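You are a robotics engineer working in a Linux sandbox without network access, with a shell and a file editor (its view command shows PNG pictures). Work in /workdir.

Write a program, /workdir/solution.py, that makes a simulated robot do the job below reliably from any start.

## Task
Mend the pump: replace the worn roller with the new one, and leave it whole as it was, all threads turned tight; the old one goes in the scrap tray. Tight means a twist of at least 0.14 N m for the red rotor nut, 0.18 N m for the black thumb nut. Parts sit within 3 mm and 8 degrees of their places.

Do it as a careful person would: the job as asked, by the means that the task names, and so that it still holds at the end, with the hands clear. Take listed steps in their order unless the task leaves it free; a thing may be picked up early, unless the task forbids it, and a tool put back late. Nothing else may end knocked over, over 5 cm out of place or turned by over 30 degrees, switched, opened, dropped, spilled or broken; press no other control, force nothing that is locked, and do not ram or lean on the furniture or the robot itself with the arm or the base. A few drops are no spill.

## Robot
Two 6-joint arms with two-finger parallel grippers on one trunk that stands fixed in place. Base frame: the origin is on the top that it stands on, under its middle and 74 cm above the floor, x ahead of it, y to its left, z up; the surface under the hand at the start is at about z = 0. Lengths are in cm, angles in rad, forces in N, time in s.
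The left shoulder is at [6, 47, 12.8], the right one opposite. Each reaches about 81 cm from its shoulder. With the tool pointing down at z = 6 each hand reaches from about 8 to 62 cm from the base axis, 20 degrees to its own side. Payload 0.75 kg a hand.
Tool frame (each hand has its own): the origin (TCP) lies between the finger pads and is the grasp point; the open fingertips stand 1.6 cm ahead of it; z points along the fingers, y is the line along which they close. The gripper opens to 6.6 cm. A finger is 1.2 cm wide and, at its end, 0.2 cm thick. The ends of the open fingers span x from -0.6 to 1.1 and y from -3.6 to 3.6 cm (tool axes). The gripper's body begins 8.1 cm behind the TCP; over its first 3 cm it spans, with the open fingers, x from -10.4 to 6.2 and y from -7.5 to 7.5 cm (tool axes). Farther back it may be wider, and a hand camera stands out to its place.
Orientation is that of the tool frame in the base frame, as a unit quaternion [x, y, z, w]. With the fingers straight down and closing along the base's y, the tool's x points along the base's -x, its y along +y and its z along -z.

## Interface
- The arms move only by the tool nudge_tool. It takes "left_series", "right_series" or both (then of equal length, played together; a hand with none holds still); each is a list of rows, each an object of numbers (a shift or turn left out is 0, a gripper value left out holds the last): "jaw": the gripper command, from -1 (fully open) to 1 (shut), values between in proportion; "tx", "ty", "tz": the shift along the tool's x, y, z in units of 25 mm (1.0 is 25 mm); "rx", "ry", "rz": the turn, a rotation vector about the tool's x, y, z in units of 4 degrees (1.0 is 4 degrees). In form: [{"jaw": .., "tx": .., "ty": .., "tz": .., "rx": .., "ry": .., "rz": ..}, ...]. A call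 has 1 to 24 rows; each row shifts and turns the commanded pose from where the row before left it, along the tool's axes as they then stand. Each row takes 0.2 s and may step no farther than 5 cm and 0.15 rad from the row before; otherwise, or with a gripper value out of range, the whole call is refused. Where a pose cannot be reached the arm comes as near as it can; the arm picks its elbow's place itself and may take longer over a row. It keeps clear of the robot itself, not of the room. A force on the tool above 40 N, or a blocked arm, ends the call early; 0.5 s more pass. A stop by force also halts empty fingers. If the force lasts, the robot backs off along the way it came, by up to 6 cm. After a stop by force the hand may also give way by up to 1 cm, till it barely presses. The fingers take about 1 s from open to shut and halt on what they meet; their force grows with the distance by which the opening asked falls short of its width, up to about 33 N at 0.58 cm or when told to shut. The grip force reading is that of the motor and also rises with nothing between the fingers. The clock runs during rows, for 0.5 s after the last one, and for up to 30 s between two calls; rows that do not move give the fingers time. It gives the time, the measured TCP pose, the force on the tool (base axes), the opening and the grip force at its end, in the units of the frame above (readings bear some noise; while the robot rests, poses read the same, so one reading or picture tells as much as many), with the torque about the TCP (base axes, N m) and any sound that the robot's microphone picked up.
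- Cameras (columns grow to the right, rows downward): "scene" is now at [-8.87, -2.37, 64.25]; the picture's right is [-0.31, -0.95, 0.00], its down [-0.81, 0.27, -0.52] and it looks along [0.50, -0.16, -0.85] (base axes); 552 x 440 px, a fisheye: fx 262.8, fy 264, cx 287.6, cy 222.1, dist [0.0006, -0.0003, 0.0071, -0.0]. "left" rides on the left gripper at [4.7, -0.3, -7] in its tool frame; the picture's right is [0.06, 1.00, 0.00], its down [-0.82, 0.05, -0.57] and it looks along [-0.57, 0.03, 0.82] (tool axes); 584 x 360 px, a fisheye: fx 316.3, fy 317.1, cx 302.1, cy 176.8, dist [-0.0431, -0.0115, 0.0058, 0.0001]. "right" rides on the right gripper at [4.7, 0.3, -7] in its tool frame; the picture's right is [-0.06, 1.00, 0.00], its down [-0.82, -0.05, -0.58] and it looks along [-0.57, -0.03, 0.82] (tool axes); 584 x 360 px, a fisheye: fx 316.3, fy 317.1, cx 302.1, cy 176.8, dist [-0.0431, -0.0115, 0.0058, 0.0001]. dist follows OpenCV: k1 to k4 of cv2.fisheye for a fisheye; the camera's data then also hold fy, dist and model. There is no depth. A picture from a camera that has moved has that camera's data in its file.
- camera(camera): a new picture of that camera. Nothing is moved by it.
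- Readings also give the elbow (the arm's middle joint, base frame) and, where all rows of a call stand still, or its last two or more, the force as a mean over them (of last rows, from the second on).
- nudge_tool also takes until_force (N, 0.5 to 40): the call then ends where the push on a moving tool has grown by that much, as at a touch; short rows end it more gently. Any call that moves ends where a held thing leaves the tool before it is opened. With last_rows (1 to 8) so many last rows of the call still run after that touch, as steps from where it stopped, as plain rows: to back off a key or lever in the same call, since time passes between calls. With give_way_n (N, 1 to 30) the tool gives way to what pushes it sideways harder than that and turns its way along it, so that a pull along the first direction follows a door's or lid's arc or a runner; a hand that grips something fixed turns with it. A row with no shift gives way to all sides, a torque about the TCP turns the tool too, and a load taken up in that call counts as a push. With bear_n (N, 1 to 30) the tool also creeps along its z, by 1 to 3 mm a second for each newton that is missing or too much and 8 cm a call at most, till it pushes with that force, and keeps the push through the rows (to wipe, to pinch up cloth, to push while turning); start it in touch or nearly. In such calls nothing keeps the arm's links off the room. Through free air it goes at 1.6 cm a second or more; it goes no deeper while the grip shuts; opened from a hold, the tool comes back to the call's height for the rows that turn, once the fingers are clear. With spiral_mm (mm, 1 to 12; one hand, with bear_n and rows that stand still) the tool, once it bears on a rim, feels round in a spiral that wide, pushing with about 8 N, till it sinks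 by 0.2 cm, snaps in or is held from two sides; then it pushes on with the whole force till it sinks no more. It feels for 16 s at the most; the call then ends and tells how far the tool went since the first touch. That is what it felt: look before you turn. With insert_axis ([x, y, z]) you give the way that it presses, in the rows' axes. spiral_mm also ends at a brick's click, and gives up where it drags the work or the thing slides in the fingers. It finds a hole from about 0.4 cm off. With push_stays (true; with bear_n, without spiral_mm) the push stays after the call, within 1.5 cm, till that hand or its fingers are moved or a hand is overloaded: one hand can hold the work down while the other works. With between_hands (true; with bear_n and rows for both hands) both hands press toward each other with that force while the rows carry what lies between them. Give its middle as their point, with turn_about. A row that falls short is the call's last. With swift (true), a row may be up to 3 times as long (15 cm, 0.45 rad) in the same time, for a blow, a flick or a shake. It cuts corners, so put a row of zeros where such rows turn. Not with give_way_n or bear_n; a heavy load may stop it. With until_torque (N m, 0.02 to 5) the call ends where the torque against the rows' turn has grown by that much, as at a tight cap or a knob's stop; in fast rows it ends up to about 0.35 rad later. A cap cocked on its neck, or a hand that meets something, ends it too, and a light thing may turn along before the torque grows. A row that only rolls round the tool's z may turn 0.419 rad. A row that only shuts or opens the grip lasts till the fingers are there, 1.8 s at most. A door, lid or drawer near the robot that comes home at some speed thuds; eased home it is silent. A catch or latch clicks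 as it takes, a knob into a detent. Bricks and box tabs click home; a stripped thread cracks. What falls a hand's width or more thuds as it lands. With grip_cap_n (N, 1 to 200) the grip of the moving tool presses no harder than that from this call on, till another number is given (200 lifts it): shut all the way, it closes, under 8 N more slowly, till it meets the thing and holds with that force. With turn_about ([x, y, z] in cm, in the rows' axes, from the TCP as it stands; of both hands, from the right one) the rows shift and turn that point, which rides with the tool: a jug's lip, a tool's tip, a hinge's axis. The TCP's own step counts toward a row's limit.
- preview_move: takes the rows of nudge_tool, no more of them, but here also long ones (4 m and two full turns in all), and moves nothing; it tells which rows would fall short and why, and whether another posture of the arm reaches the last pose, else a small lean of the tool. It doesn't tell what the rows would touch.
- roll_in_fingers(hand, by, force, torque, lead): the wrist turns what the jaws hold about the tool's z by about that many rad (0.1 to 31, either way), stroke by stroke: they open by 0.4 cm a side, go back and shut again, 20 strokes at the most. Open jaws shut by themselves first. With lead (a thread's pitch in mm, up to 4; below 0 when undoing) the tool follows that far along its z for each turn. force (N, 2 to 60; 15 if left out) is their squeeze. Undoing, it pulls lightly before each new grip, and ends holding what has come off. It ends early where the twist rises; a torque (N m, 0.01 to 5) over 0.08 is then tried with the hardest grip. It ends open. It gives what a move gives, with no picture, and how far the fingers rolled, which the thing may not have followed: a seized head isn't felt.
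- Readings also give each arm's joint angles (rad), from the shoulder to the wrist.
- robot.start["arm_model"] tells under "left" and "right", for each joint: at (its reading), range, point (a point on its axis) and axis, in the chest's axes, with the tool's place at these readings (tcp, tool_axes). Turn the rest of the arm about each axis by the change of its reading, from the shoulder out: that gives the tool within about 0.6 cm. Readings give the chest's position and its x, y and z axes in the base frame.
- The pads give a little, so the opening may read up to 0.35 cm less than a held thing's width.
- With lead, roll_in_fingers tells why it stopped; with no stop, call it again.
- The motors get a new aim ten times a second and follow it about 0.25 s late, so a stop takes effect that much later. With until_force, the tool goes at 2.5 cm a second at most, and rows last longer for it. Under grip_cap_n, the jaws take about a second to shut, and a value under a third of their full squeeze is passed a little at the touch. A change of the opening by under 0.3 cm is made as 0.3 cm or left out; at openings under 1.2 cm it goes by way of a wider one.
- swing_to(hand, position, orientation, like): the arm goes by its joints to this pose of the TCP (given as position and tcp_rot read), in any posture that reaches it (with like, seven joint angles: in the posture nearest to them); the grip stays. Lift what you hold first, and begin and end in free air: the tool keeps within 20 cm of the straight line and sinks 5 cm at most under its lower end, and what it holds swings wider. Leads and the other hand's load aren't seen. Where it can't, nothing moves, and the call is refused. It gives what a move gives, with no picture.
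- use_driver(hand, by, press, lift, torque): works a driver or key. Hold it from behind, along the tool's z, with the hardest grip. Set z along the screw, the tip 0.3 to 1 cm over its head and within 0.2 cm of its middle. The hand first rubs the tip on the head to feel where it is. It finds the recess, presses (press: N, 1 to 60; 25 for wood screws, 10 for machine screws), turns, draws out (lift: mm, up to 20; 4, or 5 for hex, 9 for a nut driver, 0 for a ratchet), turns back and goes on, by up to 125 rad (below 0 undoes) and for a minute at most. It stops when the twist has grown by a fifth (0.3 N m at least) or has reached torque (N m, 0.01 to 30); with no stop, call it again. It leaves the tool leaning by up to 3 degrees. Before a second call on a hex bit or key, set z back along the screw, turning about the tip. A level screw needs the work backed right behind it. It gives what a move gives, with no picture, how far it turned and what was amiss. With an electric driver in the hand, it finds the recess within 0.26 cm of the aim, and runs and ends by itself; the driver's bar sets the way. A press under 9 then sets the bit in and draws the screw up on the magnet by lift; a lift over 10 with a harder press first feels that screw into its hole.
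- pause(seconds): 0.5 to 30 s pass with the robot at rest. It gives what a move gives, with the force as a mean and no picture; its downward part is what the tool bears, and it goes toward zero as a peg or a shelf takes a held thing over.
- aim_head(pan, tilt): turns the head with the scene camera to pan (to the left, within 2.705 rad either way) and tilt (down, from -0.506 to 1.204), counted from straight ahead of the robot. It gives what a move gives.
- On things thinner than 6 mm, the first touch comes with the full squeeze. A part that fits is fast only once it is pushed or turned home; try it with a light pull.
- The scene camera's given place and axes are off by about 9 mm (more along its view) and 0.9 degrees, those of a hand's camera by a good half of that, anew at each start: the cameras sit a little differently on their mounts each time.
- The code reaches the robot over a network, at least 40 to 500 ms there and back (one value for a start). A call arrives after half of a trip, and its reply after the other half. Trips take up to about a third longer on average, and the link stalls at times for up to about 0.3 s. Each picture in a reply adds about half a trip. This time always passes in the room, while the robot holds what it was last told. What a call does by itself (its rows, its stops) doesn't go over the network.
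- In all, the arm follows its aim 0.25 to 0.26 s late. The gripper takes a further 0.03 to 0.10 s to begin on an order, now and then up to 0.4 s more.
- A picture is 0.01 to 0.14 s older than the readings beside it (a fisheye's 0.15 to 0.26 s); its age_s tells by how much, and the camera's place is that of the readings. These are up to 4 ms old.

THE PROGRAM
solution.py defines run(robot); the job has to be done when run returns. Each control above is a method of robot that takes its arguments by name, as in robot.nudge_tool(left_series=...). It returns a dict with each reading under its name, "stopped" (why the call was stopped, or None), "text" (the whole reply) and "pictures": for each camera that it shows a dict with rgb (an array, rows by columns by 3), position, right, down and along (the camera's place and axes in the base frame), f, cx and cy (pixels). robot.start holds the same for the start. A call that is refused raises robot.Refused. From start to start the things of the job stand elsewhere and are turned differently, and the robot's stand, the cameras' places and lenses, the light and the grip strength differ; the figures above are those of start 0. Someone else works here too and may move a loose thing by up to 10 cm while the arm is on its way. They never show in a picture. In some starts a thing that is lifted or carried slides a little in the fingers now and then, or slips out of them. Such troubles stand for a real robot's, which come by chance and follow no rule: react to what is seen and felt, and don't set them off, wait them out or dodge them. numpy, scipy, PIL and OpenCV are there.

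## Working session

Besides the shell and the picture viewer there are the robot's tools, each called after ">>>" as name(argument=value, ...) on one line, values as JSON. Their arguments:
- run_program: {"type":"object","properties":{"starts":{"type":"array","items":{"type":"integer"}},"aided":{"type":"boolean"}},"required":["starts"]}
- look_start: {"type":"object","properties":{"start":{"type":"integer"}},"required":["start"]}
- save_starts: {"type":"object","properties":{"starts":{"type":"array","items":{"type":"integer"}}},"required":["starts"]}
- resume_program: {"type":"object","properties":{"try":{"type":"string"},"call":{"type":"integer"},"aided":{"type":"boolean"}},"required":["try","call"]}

Start 0 reads:
time: 0.0
left_position: [26.45, 12.09, 28.87]
left_tcp_rot: [0.0, 1.0, 0.006, -0.002]
left_ft_force: [-0.2, 0.3, -0.1]
left_torque: [-0.04, -0.01, 0.0]
left_gripper_width: 6.6
left_grasp_force: 0.0
left_joint angles: [1.042, 0.199, 0.0, 1.108, 0.0, 1.848, 1.04]
left_elbow: [11.9, 36.78, 41.0]
right_position: [28.0, -7.66, 28.86]
right_tcp_rot: [-0.001, 1.0, -0.006, -0.004]
right_ft_force: [0.5, 0.2, -0.6]
right_torque: [-0.01, -0.01, 0.02]
right_gripper_width: 6.6
right_grasp_force: 0.1
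right_joint angles: [1.061, 0.408, 0.0, 0.791, 0.0, 1.955, 1.058]
right_elbow: [14.5, -31.82, 38.01]
chest position: [0.0, -0.01, 12.8]
chest axes: [[1.0, 0.0004, 0.0], [-0.0004, 1.0, 0.0], [0.0, 0.0, 1.0]]
head pan, tilt: [-0.321, 1.021]
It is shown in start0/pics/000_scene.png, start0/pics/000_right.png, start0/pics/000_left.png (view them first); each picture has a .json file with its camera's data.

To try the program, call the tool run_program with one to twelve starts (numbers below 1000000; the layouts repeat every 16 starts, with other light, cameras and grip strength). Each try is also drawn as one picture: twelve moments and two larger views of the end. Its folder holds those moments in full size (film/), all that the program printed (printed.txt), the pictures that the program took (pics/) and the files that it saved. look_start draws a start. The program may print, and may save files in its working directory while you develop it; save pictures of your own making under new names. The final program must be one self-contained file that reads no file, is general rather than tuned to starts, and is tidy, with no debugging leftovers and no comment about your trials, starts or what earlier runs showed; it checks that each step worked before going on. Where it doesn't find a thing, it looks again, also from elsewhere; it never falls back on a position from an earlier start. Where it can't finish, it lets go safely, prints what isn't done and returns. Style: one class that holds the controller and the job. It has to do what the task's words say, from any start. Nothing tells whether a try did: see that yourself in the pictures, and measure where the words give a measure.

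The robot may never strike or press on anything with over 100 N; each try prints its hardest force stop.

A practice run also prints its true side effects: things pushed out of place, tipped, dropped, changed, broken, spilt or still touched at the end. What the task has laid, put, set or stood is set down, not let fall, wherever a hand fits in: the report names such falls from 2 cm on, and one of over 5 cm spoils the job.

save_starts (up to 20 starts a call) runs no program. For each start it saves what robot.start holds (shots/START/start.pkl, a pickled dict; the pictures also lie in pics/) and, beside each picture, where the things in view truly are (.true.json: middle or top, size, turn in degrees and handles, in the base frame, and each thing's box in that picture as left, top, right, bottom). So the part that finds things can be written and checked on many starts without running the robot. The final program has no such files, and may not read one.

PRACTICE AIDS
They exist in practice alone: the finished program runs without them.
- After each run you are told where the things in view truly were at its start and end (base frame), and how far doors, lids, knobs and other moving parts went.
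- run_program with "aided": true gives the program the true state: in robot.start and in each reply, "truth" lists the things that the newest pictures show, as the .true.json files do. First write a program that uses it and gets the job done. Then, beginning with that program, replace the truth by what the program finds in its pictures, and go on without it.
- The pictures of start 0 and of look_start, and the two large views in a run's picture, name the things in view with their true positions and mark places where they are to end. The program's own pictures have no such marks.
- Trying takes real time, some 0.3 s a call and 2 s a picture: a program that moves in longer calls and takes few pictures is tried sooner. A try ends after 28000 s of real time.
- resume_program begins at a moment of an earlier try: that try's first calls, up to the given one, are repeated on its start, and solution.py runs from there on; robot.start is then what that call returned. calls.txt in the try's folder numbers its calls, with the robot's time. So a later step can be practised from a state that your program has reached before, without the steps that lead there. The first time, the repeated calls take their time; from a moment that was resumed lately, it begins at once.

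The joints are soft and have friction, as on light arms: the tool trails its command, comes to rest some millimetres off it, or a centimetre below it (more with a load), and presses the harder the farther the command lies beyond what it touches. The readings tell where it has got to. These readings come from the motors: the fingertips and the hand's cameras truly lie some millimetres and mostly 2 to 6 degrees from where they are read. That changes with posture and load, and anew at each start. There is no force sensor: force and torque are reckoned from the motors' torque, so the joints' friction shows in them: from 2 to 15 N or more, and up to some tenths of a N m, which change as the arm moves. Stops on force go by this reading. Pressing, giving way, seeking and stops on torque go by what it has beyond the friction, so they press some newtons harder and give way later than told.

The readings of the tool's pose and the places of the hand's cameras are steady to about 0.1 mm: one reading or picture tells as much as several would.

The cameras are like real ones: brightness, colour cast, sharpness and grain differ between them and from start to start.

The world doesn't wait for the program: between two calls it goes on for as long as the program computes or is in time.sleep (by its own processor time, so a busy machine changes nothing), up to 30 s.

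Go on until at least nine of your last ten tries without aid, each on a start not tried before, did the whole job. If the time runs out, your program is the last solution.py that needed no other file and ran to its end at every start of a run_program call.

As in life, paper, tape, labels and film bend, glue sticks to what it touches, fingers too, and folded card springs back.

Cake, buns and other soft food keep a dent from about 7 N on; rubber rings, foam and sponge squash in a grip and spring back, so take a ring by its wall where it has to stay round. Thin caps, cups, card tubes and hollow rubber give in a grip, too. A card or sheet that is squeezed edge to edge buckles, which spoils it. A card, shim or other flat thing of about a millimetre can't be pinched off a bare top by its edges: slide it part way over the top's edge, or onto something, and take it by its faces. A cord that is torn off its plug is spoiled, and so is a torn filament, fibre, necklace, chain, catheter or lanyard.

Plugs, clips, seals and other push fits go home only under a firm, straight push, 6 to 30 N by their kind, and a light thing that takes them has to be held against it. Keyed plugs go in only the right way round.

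```bash
cd /workdir; ls -laR . | head -50; cat start0/pics/*.json; nproc; free -g; python3 -c "import cv2, scipy, numpy; print(cv2.__version__, scipy.__version__, numpy.__version__)"
```

```text
.:
total 16
drwxr-xr-x  4 agent agent 4096 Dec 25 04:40 .
drwxr-xr-x 22 root  root  4096 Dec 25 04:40 ..
drwxr-xr-x  2 agent agent 4096 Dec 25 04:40 pics
drwxr-xr-x  3 agent agent 4096 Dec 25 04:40 start0

./pics:
total 8
drwxr-xr-x 2 agent agent 4096 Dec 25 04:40 .
drwxr-xr-x 4 agent agent 4096 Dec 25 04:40 ..

./start0:
total 12
drwxr-xr-x 3 agent agent 4096 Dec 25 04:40 .
drwxr-xr-x 4 agent agent 4096 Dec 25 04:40 ..
drwxr-xr-x 2 agent agent 4096 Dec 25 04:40 pics

./start0/pics:
total 1004
drwxr-xr-x 2 agent agent   4096 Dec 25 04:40 .
drwxr-xr-x 3 agent agent   4096 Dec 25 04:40 ..
-rw-r--r-- 1 agent agent    272 Jan  1  1970 000_left.json
-rw-r--r-- 1 agent agent 340101 Jan  1  1970 000_left.png
-rw-r--r-- 1 agent agent    273 Jan  1  1970 000_right.json
-rw-r--r-- 1 agent agent 311306 Jan  1  1970 000_right.png
-rw-r--r-- 1 agent agent    269 Jan  1  1970 000_scene.json
-rw-r--r-- 1 agent agent 347920 Jan  1  1970 000_scene.png
{"position": [21.75, 11.77, 35.93], "right": [-0.0585, 0.9982, 0.0134], "down": [0.8209, 0.0404, 0.5697], "along": [0.5681, 0.0444, -0.8218], "f": 316.3, "cx": 302.1, "cy": 176.8, "fy": 317.1, "dist": [-0.0431, -0.0115, 0.0058, 0.0001], "model": "fisheye", "age_s": 0.179}{"position": [23.36, -7.33, 35.98], "right": [0.0581, 0.9983, -0.0117], "down": [0.8209, -0.0411, 0.5695], "along": [0.568, -0.0427, -0.8219], "f": 316.3, "cx": 302.1, "cy": 176.8, "fy": 317.1, "dist": [-0.0431, -0.0115, 0.0058, 0.0001], "model": "fisheye", "age_s": 0.202}{"position": [-8.87, -2.37, 64.25], "right": [-0.3146, -0.9492, 0.0], "down": [-0.8091, 0.2681, -0.523], "along":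 [0.4964, -0.1645, -0.8523], "f": 262.8, "cx": 287.6, "cy": 222.1, "fy": 264.0, "dist": [0.0006, -0.0003, 0.0071, -0.0], "model": "fisheye", "age_s": 0.189}2
               total        used        free      shared  buff/cache   available
Mem:               3           0           3           0           0           3
Swap:              0           0           0
4.12.0 1.16.1 2.3.5
```

View /workdir/start0/pics/000_scene.png

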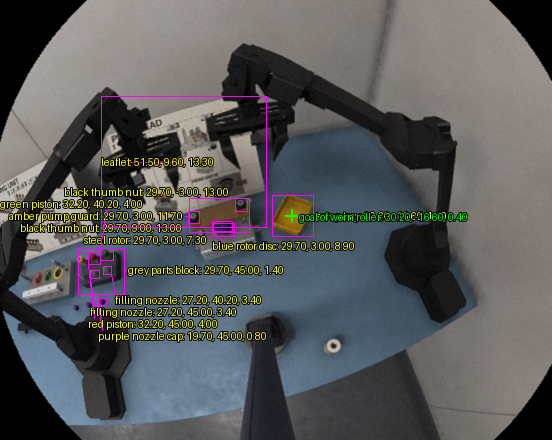

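View /workdir/start0/pics/000_right.png

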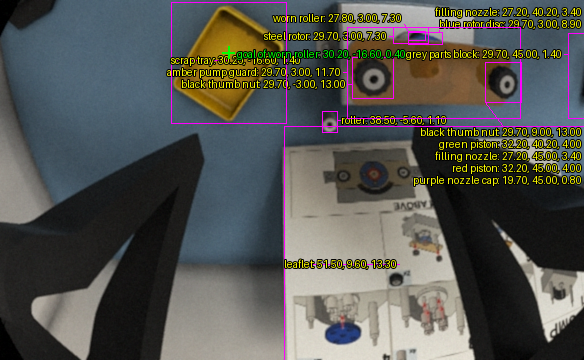

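View /workdir/start0/pics/000_left.png

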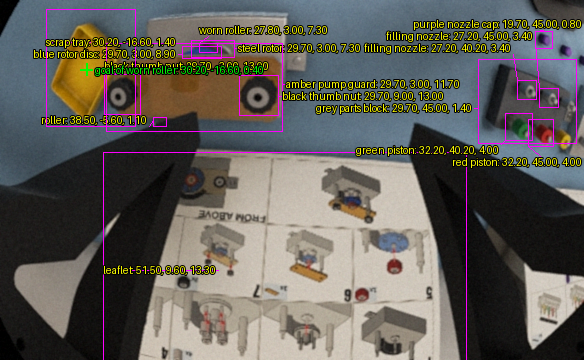

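>>> save_starts(starts=[0,1,2,3,4,5,6,7,8,9,10,11,12,13,14,15])

```text
shots/0: start.pkl, pics/000_scene.true.json, pics/000_right.true.json, pics/000_left.true.json
shots/1: start.pkl, pics/000_scene.true.json, pics/000_right.true.json, pics/000_left.true.json
shots/2: start.pkl, pics/000_scene.true.json, pics/000_right.true.json, pics/000_left.true.json
shots/3: start.pkl, pics/000_scene.true.json, pics/000_right.true.json, pics/000_left.true.json
shots/4: start.pkl, pics/000_scene.true.json, pics/000_right.true.json, pics/000_left.true.json
shots/5: start.pkl, pics/000_scene.true.json, pics/000_right.true.json, pics/000_left.true.json
shots/6: start.pkl, pics/000_scene.true.json, pics/000_right.true.json, pics/000_left.true.json
shots/7: start.pkl, pics/000_scene.true.json, pics/000_right.true.json, pics/000_left.true.json
shots/8: start.pkl, pics/000_scene.true.json, pics/000_right.true.json, pics/000_left.true.json
shots/9: start.pkl, pics/000_scene.true.json, pics/000_right.true.json, pics/000_left.true.json
shots/10: start.pkl, pics/000_scene.true.json, pics/000_right.true.json, pics/000_left.true.json
shots/11: start.pkl, pics/000_scene.true.json, pics/000_right.true.json, pics/000_left.true.json
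shots/12: start.pkl, pics/000_scene.true.json, pics/000_right.true.json, pics/000_left.true.json
shots/13: start.pkl, pics/000_scene.true.json, pics/000_right.true.json, pics/000_left.true.json
shots/14: start.pkl, pics/000_scene.true.json, pics/000_right.true.json, pics/000_left.true.json
shots/15: start.pkl, pics/000_scene.true.json, pics/000_right.true.json, pics/000_left.true.json
```

```bash
cd /workdir; ls -R shots/0; python3 -c "
import pickle, pprint, json
s=pickle.load(open('shots/0/start.pkl','rb'))
for k,v in s.items():
    if k=='pictures':
        for c,p in v.items(): print(c,{a:(b if a!='rgb' else b.shape) for a,b in p.items()})
    else: print(k, v)
for c in ['scene','right','left']:
    print(c); 
    d=json.load(open(f'shots/0/pics/000_{c}.true.json'))
    for t in (d if isinstance(d,list) else [d]): print(t)
"
```

```text
shots/0:
pics
start.pkl

shots/0/pics:
000_left.json
000_left.png
000_left.true.json
000_right.json
000_right.png
000_right.true.json
000_scene.json
000_scene.png
000_scene.true.json
stopped None
text time: 0.0
left_position: [26.45, 12.09, 28.87]
left_tcp_rot: [0.0, 1.0, 0.006, -0.002]
left_ft_force: [-0.2, 0.3, -0.1]
left_torque: [-0.04, -0.01, 0.0]
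left_gripper_width: 6.6
left_grasp_force: 0.0
left_joint angles: [1.042, 0.199, 0.0, 1.108, 0.0, 1.848, 1.04]
left_elbow: [11.9, 36.78, 41.0]
right_position: [28.0, -7.66, 28.86]
right_tcp_rot: [-0.001, 1.0, -0.006, -0.004]
right_ft_force: [0.5, 0.2, -0.6]
right_torque: [-0.01, -0.01, 0.02]
right_gripper_width: 6.6
right_grasp_force: 0.1
right_joint angles: [1.061, 0.408, 0.0, 0.791, 0.0, 1.955, 1.058]
right_elbow: [14.5, -31.82, 38.01]
chest position: [0.0, -0.01, 12.8]
chest axes: [[1.0, 0.0004, 0.0], [-0.0004, 1.0, 0.0], [0.0, 0.0, 1.0]]
head pan, tilt: [-0.321, 1.021]
time 0.0
left_position [26.45, 12.09, 28.87]
left_tcp_rot [0.0, 1.0, 0.006, -0.002]
left_ft_force [-0.2, 0.3, -0.1]
left_torque [-0.04, -0.01, 0.0]
left_gripper_width 6.6
left_grasp_force 0.0
left_joint angles [1.042, 0.199, 0.0, 1.108, 0.0, 1.848, 1.04]
left_elbow [11.9, 36.78, 41.0]
right_position [28.0, -7.66, 28.86]
right_tcp_rot [-0.001, 1.0, -0.006, -0.004]
right_ft_force [0.5, 0.2, -0.6]
right_torque [-0.01, -0.01, 0.02]
right_gripper_width 6.6
right_grasp_force 0.1
right_joint angles [1.061, 0.408, 0.0, 0.791, 0.0, 1.955, 1.058]
right_elbow [14.5, -31.82, 38.01]
chest position [0.0, -0.01, 12.8]
chest axes [[1.0, 0.0004, 0.0], [-0.0004, 1.0, 0.0], [0.0, 0.0, 1.0]]
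head pan, tilt [-0.321, 1.021]
scene {'position': array([-8.87, -2.37, 64.25]), 'right': array([-0.3146, -0.9492,  0.    ]), 'down': array([-0.8091,  0.2681, -0.523 ]), 'along': array([ 0.4964, -0.1645, -0.8523]), 'f': 262.8, 'cx': 287.6, 'cy': 222.1, 'fy': 264.0, 'dist': array([ 0.0006, -0.0003,  0.0071, -0.    ]), 'model': 'fisheye', 'age_s': 0.189, 'rgb': (440, 552, 3)}
right {'position': array([23.36, -7.33, 35.98]), 'right': array([ 0.0581,  0.9983, -0.0117]), 'down': array([ 0.8209, -0.0411,  0.5695]), 'along': array([ 0.568 , -0.0427, -0.8219]), 'f': 316.3, 'cx': 302.1, 'cy': 176.8, 'fy': 317.1, 'dist': array([-0.0431, -0.0115,  0.0058,  0.0001]), 'model': 'fisheye', 'age_s': 0.202, 'rgb': (360, 584, 3)}
left {'position': array([21.75, 11.77, 35.93]), 'right': array([-0.0585,  0.9982,  0.0134]), 'down': array([0.8209, 0.0404, 0.5697]), 'along': array([ 0.5681,  0.0444, -0.8218]), 'f': 316.3, 'cx': 302.1, 'cy': 176.8, 'fy': 317.1, 'dist': array([-0.0431, -0.0115,  0.0058,  0.0001]), 'model': 'fisheye', 'age_s': 0.179, 'rgb': (360, 584, 3)}
arm_model {'left': {'at': [1.04144, 0.19897, 0.0, 1.10811, -0.00035, 1.8483, 1.04004], 'range': [[-3.05433, 3.05433], [-1.81514, 1.22173], [0.0, 0.0], [0.03491, 3.10669], [-3.05433, 3.05433], [-1.8326, 2.19911], [-3.05433, 3.05433]], 'point': [[6.0, 47.0, -4.8], [6.0, 47.0, 0.0], [6.0, 47.0, 0.0], [11.94, 36.84, 28.23], [21.69, 20.18, 33.45], [26.57, 11.84, 36.05], [26.5, 11.97, 25.58]], 'axis': [[0.0, 0.0, -1.0], [0.8631, 0.505, 0.0], [0.0, 0.0, 0.0], [0.8631, 0.505, 0.0], [-0.4876, 0.8333, -0.2606], [0.8631, 0.5051, 0.0004], [0.0067, -0.0122, 0.9999]], 'slides': [False, False, False, False, False, False, False], 'tcp': [26.44, 12.09, 16.08], 'tool_axes': [[-1.0, 0.0005, 0.0059], [0.0006, 0.9999, 0.0122], [-0.0059, 0.0122, -0.9999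]]}, 'right': {'at': [1.06081, 0.40841, 0.0, 0.79151, 0.00035, 1.95564, 1.05802], 'range': [[-3.05433, 3.05433], [-1.81514, 1.22173], [0.0, 0.0], [0.03491, 3.10669], [-3.05433, 3.05433], [-1.8326, 2.19911], [-3.05433, 3.05433]], 'point': [[6.0, -47.0, -4.8], [6.0, -47.0, 0.0], [6.0, -47.0, 0.0], [14.48, -31.83, 25.17], [23.58, -15.57, 32.42], [28.13, -7.43, 36.05], [28.06, -7.56, 25.57]], 'axis': [[0.0, 0.0, 1.0], [-0.8727, 0.4882, 0.0], [0.0, 0.0, 0.0], [-0.8727, 0.4882, 0.0], [0.455, 0.8134, 0.3625], [-0.8728, 0.4881, 0.0003], [-0.007, -0.0119, -0.9999]], 'slides': [False, False, False, False, False, False, False], 'tcp': [28.0, -7.67, 16.08], 'tool_axes': [[-1.0, -0.002, 0.0063], [-0.002, 0.9999, -0.0119], [-0.0062, -0.0119, -0.9999]]}}
scene
{'time_s': 0.0, 'things': [{'name': 'steel rotor', 'centre': [29.7, 3.0, 7.3], 'size': [5.6, 5.6, 3.7], 'yaw': -90.0, 'tilt': 0, 'foot_top_z': [5.4, 9.1], 'box': [213, 223, 234, 236]}, {'name': 'roller', 'centre': [38.5, -5.6, 1.1], 'size': [1.7, 1.7, 2.2], 'yaw': 44.0, 'tilt': 0, 'foot_top_z': [0.0, 2.2]}, {'name': 'blue rotor disc', 'centre': [29.7, 3.0, 8.9], 'size': [5.4, 5.4, 0.8], 'yaw': -90.0, 'tilt': 0, 'foot_top_z': [8.5, 9.3], 'box': [212, 221, 232, 231]}, {'name': 'amber pump guard', 'centre': [29.7, 3.0, 11.7], 'size': [15.0, 5.4, 0.8], 'yaw': -90.0, 'tilt': 0, 'foot_top_z': [11.3, 12.1], 'box': [189, 198, 249, 232]}, {'name': 'black thumb nut', 'centre': [29.7, 9.0, 13.0], 'size': [2.8, 2.8, 1.8], 'yaw': -90.0, 'tilt': 0, 'foot_top_z': [12.1, 13.9], 'box': [188, 211, 199, 223]}, {'name': 'black thumb nut', 'centre': [29.7, -3.0, 13.0], 'size': [2.8, 2.8, 1.8], 'yaw': -90.0, 'tilt': 0, 'foot_top_z': [12.1, 13.9], 'box': [235, 198, 247, 211]}, {'name': 'worn roller', 'centre': [27.8, 3.0, 7.3], 'size': [1.7, 1.7, 2.2],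 'yaw': -90.0, 'tilt': 0, 'foot_top_z': [6.2, 8.4]}, {'name': 'scrap tray', 'top': [30.2, -16.6, 0.4], 'size': [10.0, 7.6], 'yaw': -41.0}, {'name': 'scrap tray', 'centre': [30.2, -16.6, 1.4], 'size': [11.0, 8.5, 2.8], 'yaw': -41.0, 'tilt': 0, 'foot_top_z': [0.0, 2.8], 'box': [272, 195, 313, 236]}, {'name': 'leaflet', 'centre': [51.5, 9.6, 13.3], 'size': [42.0, 19.3, 26.5], 'yaw': -90.0, 'tilt': 0, 'foot_top_z': [0.0, 26.5], 'box': [101, 96, 266, 227]}, {'name': 'filling nozzle', 'centre': [27.2, 40.2, 3.4], 'size': [1.6, 1.6, 5.9], 'yaw': 90.0, 'tilt': 0, 'foot_top_z': [0.4, 6.3], 'box': [103, 266, 111, 274]}, {'name': 'green piston', 'centre': [32.2, 40.2, 4.0], 'size': [2.2, 2.2, 7.1], 'yaw': 90.0, 'tilt': 0, 'foot_top_z': [0.4, 7.5], 'box': [100, 248, 113, 260]}, {'name': 'filling nozzle', 'centre': [27.2, 45.0, 3.4], 'size': [1.6, 1.6, 5.9], 'yaw': 90.0, 'tilt': 0, 'foot_top_z': [0.4, 6.3], 'box': [90, 270, 99, 278]}, {'name': 'red piston', 'centre': [32.2, 45.0, 4.0], 'size': [2.2, 2.2, 7.1], 'yaw': 90.0, 'tilt': 0, 'foot_top_z': [0.4, 7.5], 'box': [88, 252, 100, 264]}, {'name': 'grey parts block', 'centre': [29.7, 45.0, 1.4], 'size': [14.0, 8.4, 2.8], 'yaw': -90.0, 'tilt': 0, 'foot_top_z': [0.0, 2.8], 'box': [78, 248, 124, 294]}, {'name': 'purple nozzle cap', 'centre': [19.7, 45.0, 0.8], 'size': [1.6, 1.6, 1.6], 'yaw': 90.0, 'tilt': 0, 'foot_top_z': [0.0, 1.6], 'box': [98, 298, 106, 305]}]}
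right
{'time_s': 0.0, 'things': [{'name': 'steel rotor', 'centre': [29.7, 3.0, 7.3], 'size': [5.6, 5.6, 3.7], 'yaw': -90.0, 'tilt': 0, 'foot_top_z': [5.4, 9.1], 'box': [393, 27, 428, 43]}, {'name': 'roller', 'centre': [38.5, -5.6, 1.1], 'size': [1.7, 1.7, 2.2], 'yaw': 44.0, 'tilt': 0, 'foot_top_z': [0.0, 2.2], 'box': [322, 111, 337, 132]}, {'name': 'blue rotor disc', 'centre': [29.7, 3.0, 8.9], 'size': [5.4, 5.4, 0.8], 'yaw': -90.0, 'tilt': 0, 'foot_top_z': [8.5, 9.3], 'box': [408, 32, 442, 44]}, {'name': 'amber pump guard', 'centre': [29.7, 3.0, 11.7], 'size': [15.0, 5.4, 0.8], 'yaw': -90.0, 'tilt': 0, 'foot_top_z': [11.3, 12.1], 'box': [347, 27, 520, 118]}, {'name': 'black thumb nut', 'centre': [29.7, 9.0, 13.0], 'size': [2.8, 2.8, 1.8], 'yaw': -90.0, 'tilt': 0, 'foot_top_z': [12.1, 13.9], 'box': [485, 62, 521, 102]}, {'name': 'black thumb nut', 'centre': [29.7, -3.0, 13.0], 'size': [2.8, 2.8, 1.8], 'yaw': -90.0, 'tilt': 0, 'foot_top_z': [12.1, 13.9], 'box': [352, 57, 393, 98]}, {'name': 'worn roller', 'centre': [27.8, 3.0, 7.3], 'size': [1.7, 1.7, 2.2], 'yaw': -90.0, 'tilt': 0, 'foot_top_z': [6.2, 8.4], 'box': [408, 31, 425, 40]}, {'name': 'scrap tray', 'top': [30.2, -16.6, 0.4], 'size': [10.0, 7.6], 'yaw': -41.0}, {'name': 'scrap tray', 'centre': [30.2, -16.6, 1.4], 'size': [11.0, 8.5, 2.8], 'yaw': -41.0, 'tilt': 0, 'foot_top_z': [0.0, 2.8], 'box': [171, 2, 286, 123]}, {'name': 'leaflet', 'centre': [51.5, 9.6, 13.3], 'size': [42.0, 19.3, 26.5], 'yaw': -90.0, 'tilt': 0, 'foot_top_z': [0.0, 26.5], 'box': [284, 126, 602, 399]}, {'name': 'filling nozzle', 'centre': [27.2, 40.2, 3.4], 'size': [1.6, 1.6, 5.9], 'yaw': 90.0, 'tilt': 0, 'foot_top_z': [0.4, 6.3], 'box': [601, 60, 620, 80]}, {'name': 'green piston', 'centre': [32.2, 40.2, 4.0], 'size': [2.2, 2.2, 7.1], 'yaw': 90.0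, 'tilt': 0, 'foot_top_z': [0.4, 7.5], 'box': [596, 88, 619, 112]}, {'name': 'filling nozzle', 'centre': [27.2, 45.0, 3.4], 'size': [1.6, 1.6, 5.9], 'yaw': 90.0, 'tilt': 0, 'foot_top_z': [0.4, 6.3], 'box': [615, 65, 629, 82]}, {'name': 'red piston', 'centre': [32.2, 45.0, 4.0], 'size': [2.2, 2.2, 7.1], 'yaw': 90.0, 'tilt': 0, 'foot_top_z': [0.4, 7.5], 'box': [610, 92, 630, 114]}, {'name': 'grey parts block', 'centre': [29.7, 45.0, 1.4], 'size': [14.0, 8.4, 2.8], 'yaw': -90.0, 'tilt': 0, 'foot_top_z': [0.0, 2.8], 'box': [568, 33, 635, 118]}, {'name': 'purple nozzle cap', 'centre': [19.7, 45.0, 0.8], 'size': [1.6, 1.6, 1.6], 'yaw': 90.0, 'tilt': 0, 'foot_top_z': [0.0, 1.6], 'box': [604, 16, 617, 35]}]}
left
{'time_s': 0.0, 'things': [{'name': 'steel rotor', 'centre': [29.7, 3.0, 7.3], 'size': [5.6, 5.6, 3.7], 'yaw': -90.0, 'tilt': 0, 'foot_top_z': [5.4, 9.1], 'box': [191, 40, 234, 57]}, {'name': 'roller', 'centre': [38.5, -5.6, 1.1], 'size': [1.7, 1.7, 2.2], 'yaw': 44.0, 'tilt': 0, 'foot_top_z': [0.0, 2.2], 'box': [153, 117, 166, 126]}, {'name': 'blue rotor disc', 'centre': [29.7, 3.0, 8.9], 'size': [5.4, 5.4, 0.8], 'yaw': -90.0, 'tilt': 0, 'foot_top_z': [8.5, 9.3], 'box': [182, 46, 221, 58]}, {'name': 'amber pump guard', 'centre': [29.7, 3.0, 11.7], 'size': [15.0, 5.4, 0.8], 'yaw': -90.0, 'tilt': 0, 'foot_top_z': [11.3, 12.1], 'box': [106, 43, 282, 131]}, {'name': 'black thumb nut', 'centre': [29.7, 9.0, 13.0], 'size': [2.8, 2.8, 1.8], 'yaw': -90.0, 'tilt': 0, 'foot_top_z': [12.1, 13.9], 'box': [239, 75, 278, 115]}, {'name': 'black thumb nut', 'centre': [29.7, -3.0, 13.0], 'size': [2.8, 2.8, 1.8], 'yaw': -90.0, 'tilt': 0, 'foot_top_z': [12.1, 13.9], 'box': [104, 74, 140, 114]}, {'name': 'worn roller', 'centre': [27.8, 3.0, 7.3], 'size': [1.7, 1.7, 2.2], 'yaw': -90.0, 'tilt':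 0, 'foot_top_z': [6.2, 8.4], 'box': [199, 43, 217, 52]}, {'name': 'scrap tray', 'top': [30.2, -16.6, 0.4], 'size': [10.0, 7.6], 'yaw': -41.0}, {'name': 'scrap tray', 'centre': [30.2, -16.6, 1.4], 'size': [11.0, 8.5, 2.8], 'yaw': -41.0, 'tilt': 0, 'foot_top_z': [0.0, 2.8], 'box': [46, 9, 135, 126]}, {'name': 'leaflet', 'centre': [51.5, 9.6, 13.3], 'size': [42.0, 19.3, 26.5], 'yaw': -90.0, 'tilt': 0, 'foot_top_z': [0.0, 26.5], 'box': [103, 152, 466, 389]}, {'name': 'filling nozzle', 'centre': [27.2, 40.2, 3.4], 'size': [1.6, 1.6, 5.9], 'yaw': 90.0, 'tilt': 0, 'foot_top_z': [0.4, 6.3], 'box': [517, 80, 536, 99]}, {'name': 'green piston', 'centre': [32.2, 40.2, 4.0], 'size': [2.2, 2.2, 7.1], 'yaw': 90.0, 'tilt': 0, 'foot_top_z': [0.4, 7.5], 'box': [505, 113, 532, 140]}, {'name': 'filling nozzle', 'centre': [27.2, 45.0, 3.4], 'size': [1.6, 1.6, 5.9], 'yaw': 90.0, 'tilt': 0, 'foot_top_z': [0.4, 6.3], 'box': [539, 88, 558, 107]}, {'name': 'red piston', 'centre': [32.2, 45.0, 4.0], 'size': [2.2, 2.2, 7.1], 'yaw': 90.0, 'tilt': 0, 'foot_top_z': [0.4, 7.5], 'box': [528, 119, 553, 146]}, {'name': 'grey parts block', 'centre': [29.7, 45.0, 1.4], 'size': [14.0, 8.4, 2.8], 'yaw': -90.0, 'tilt': 0, 'foot_top_z': [0.0, 2.8], 'box': [478, 59, 576, 143]}, {'name': 'purple nozzle cap', 'centre': [19.7, 45.0, 0.8], 'size': [1.6, 1.6, 1.6], 'yaw': 90.0, 'tilt': 0, 'foot_top_z': [0.0, 1.6], 'box': [535, 31, 552, 48]}]}
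```

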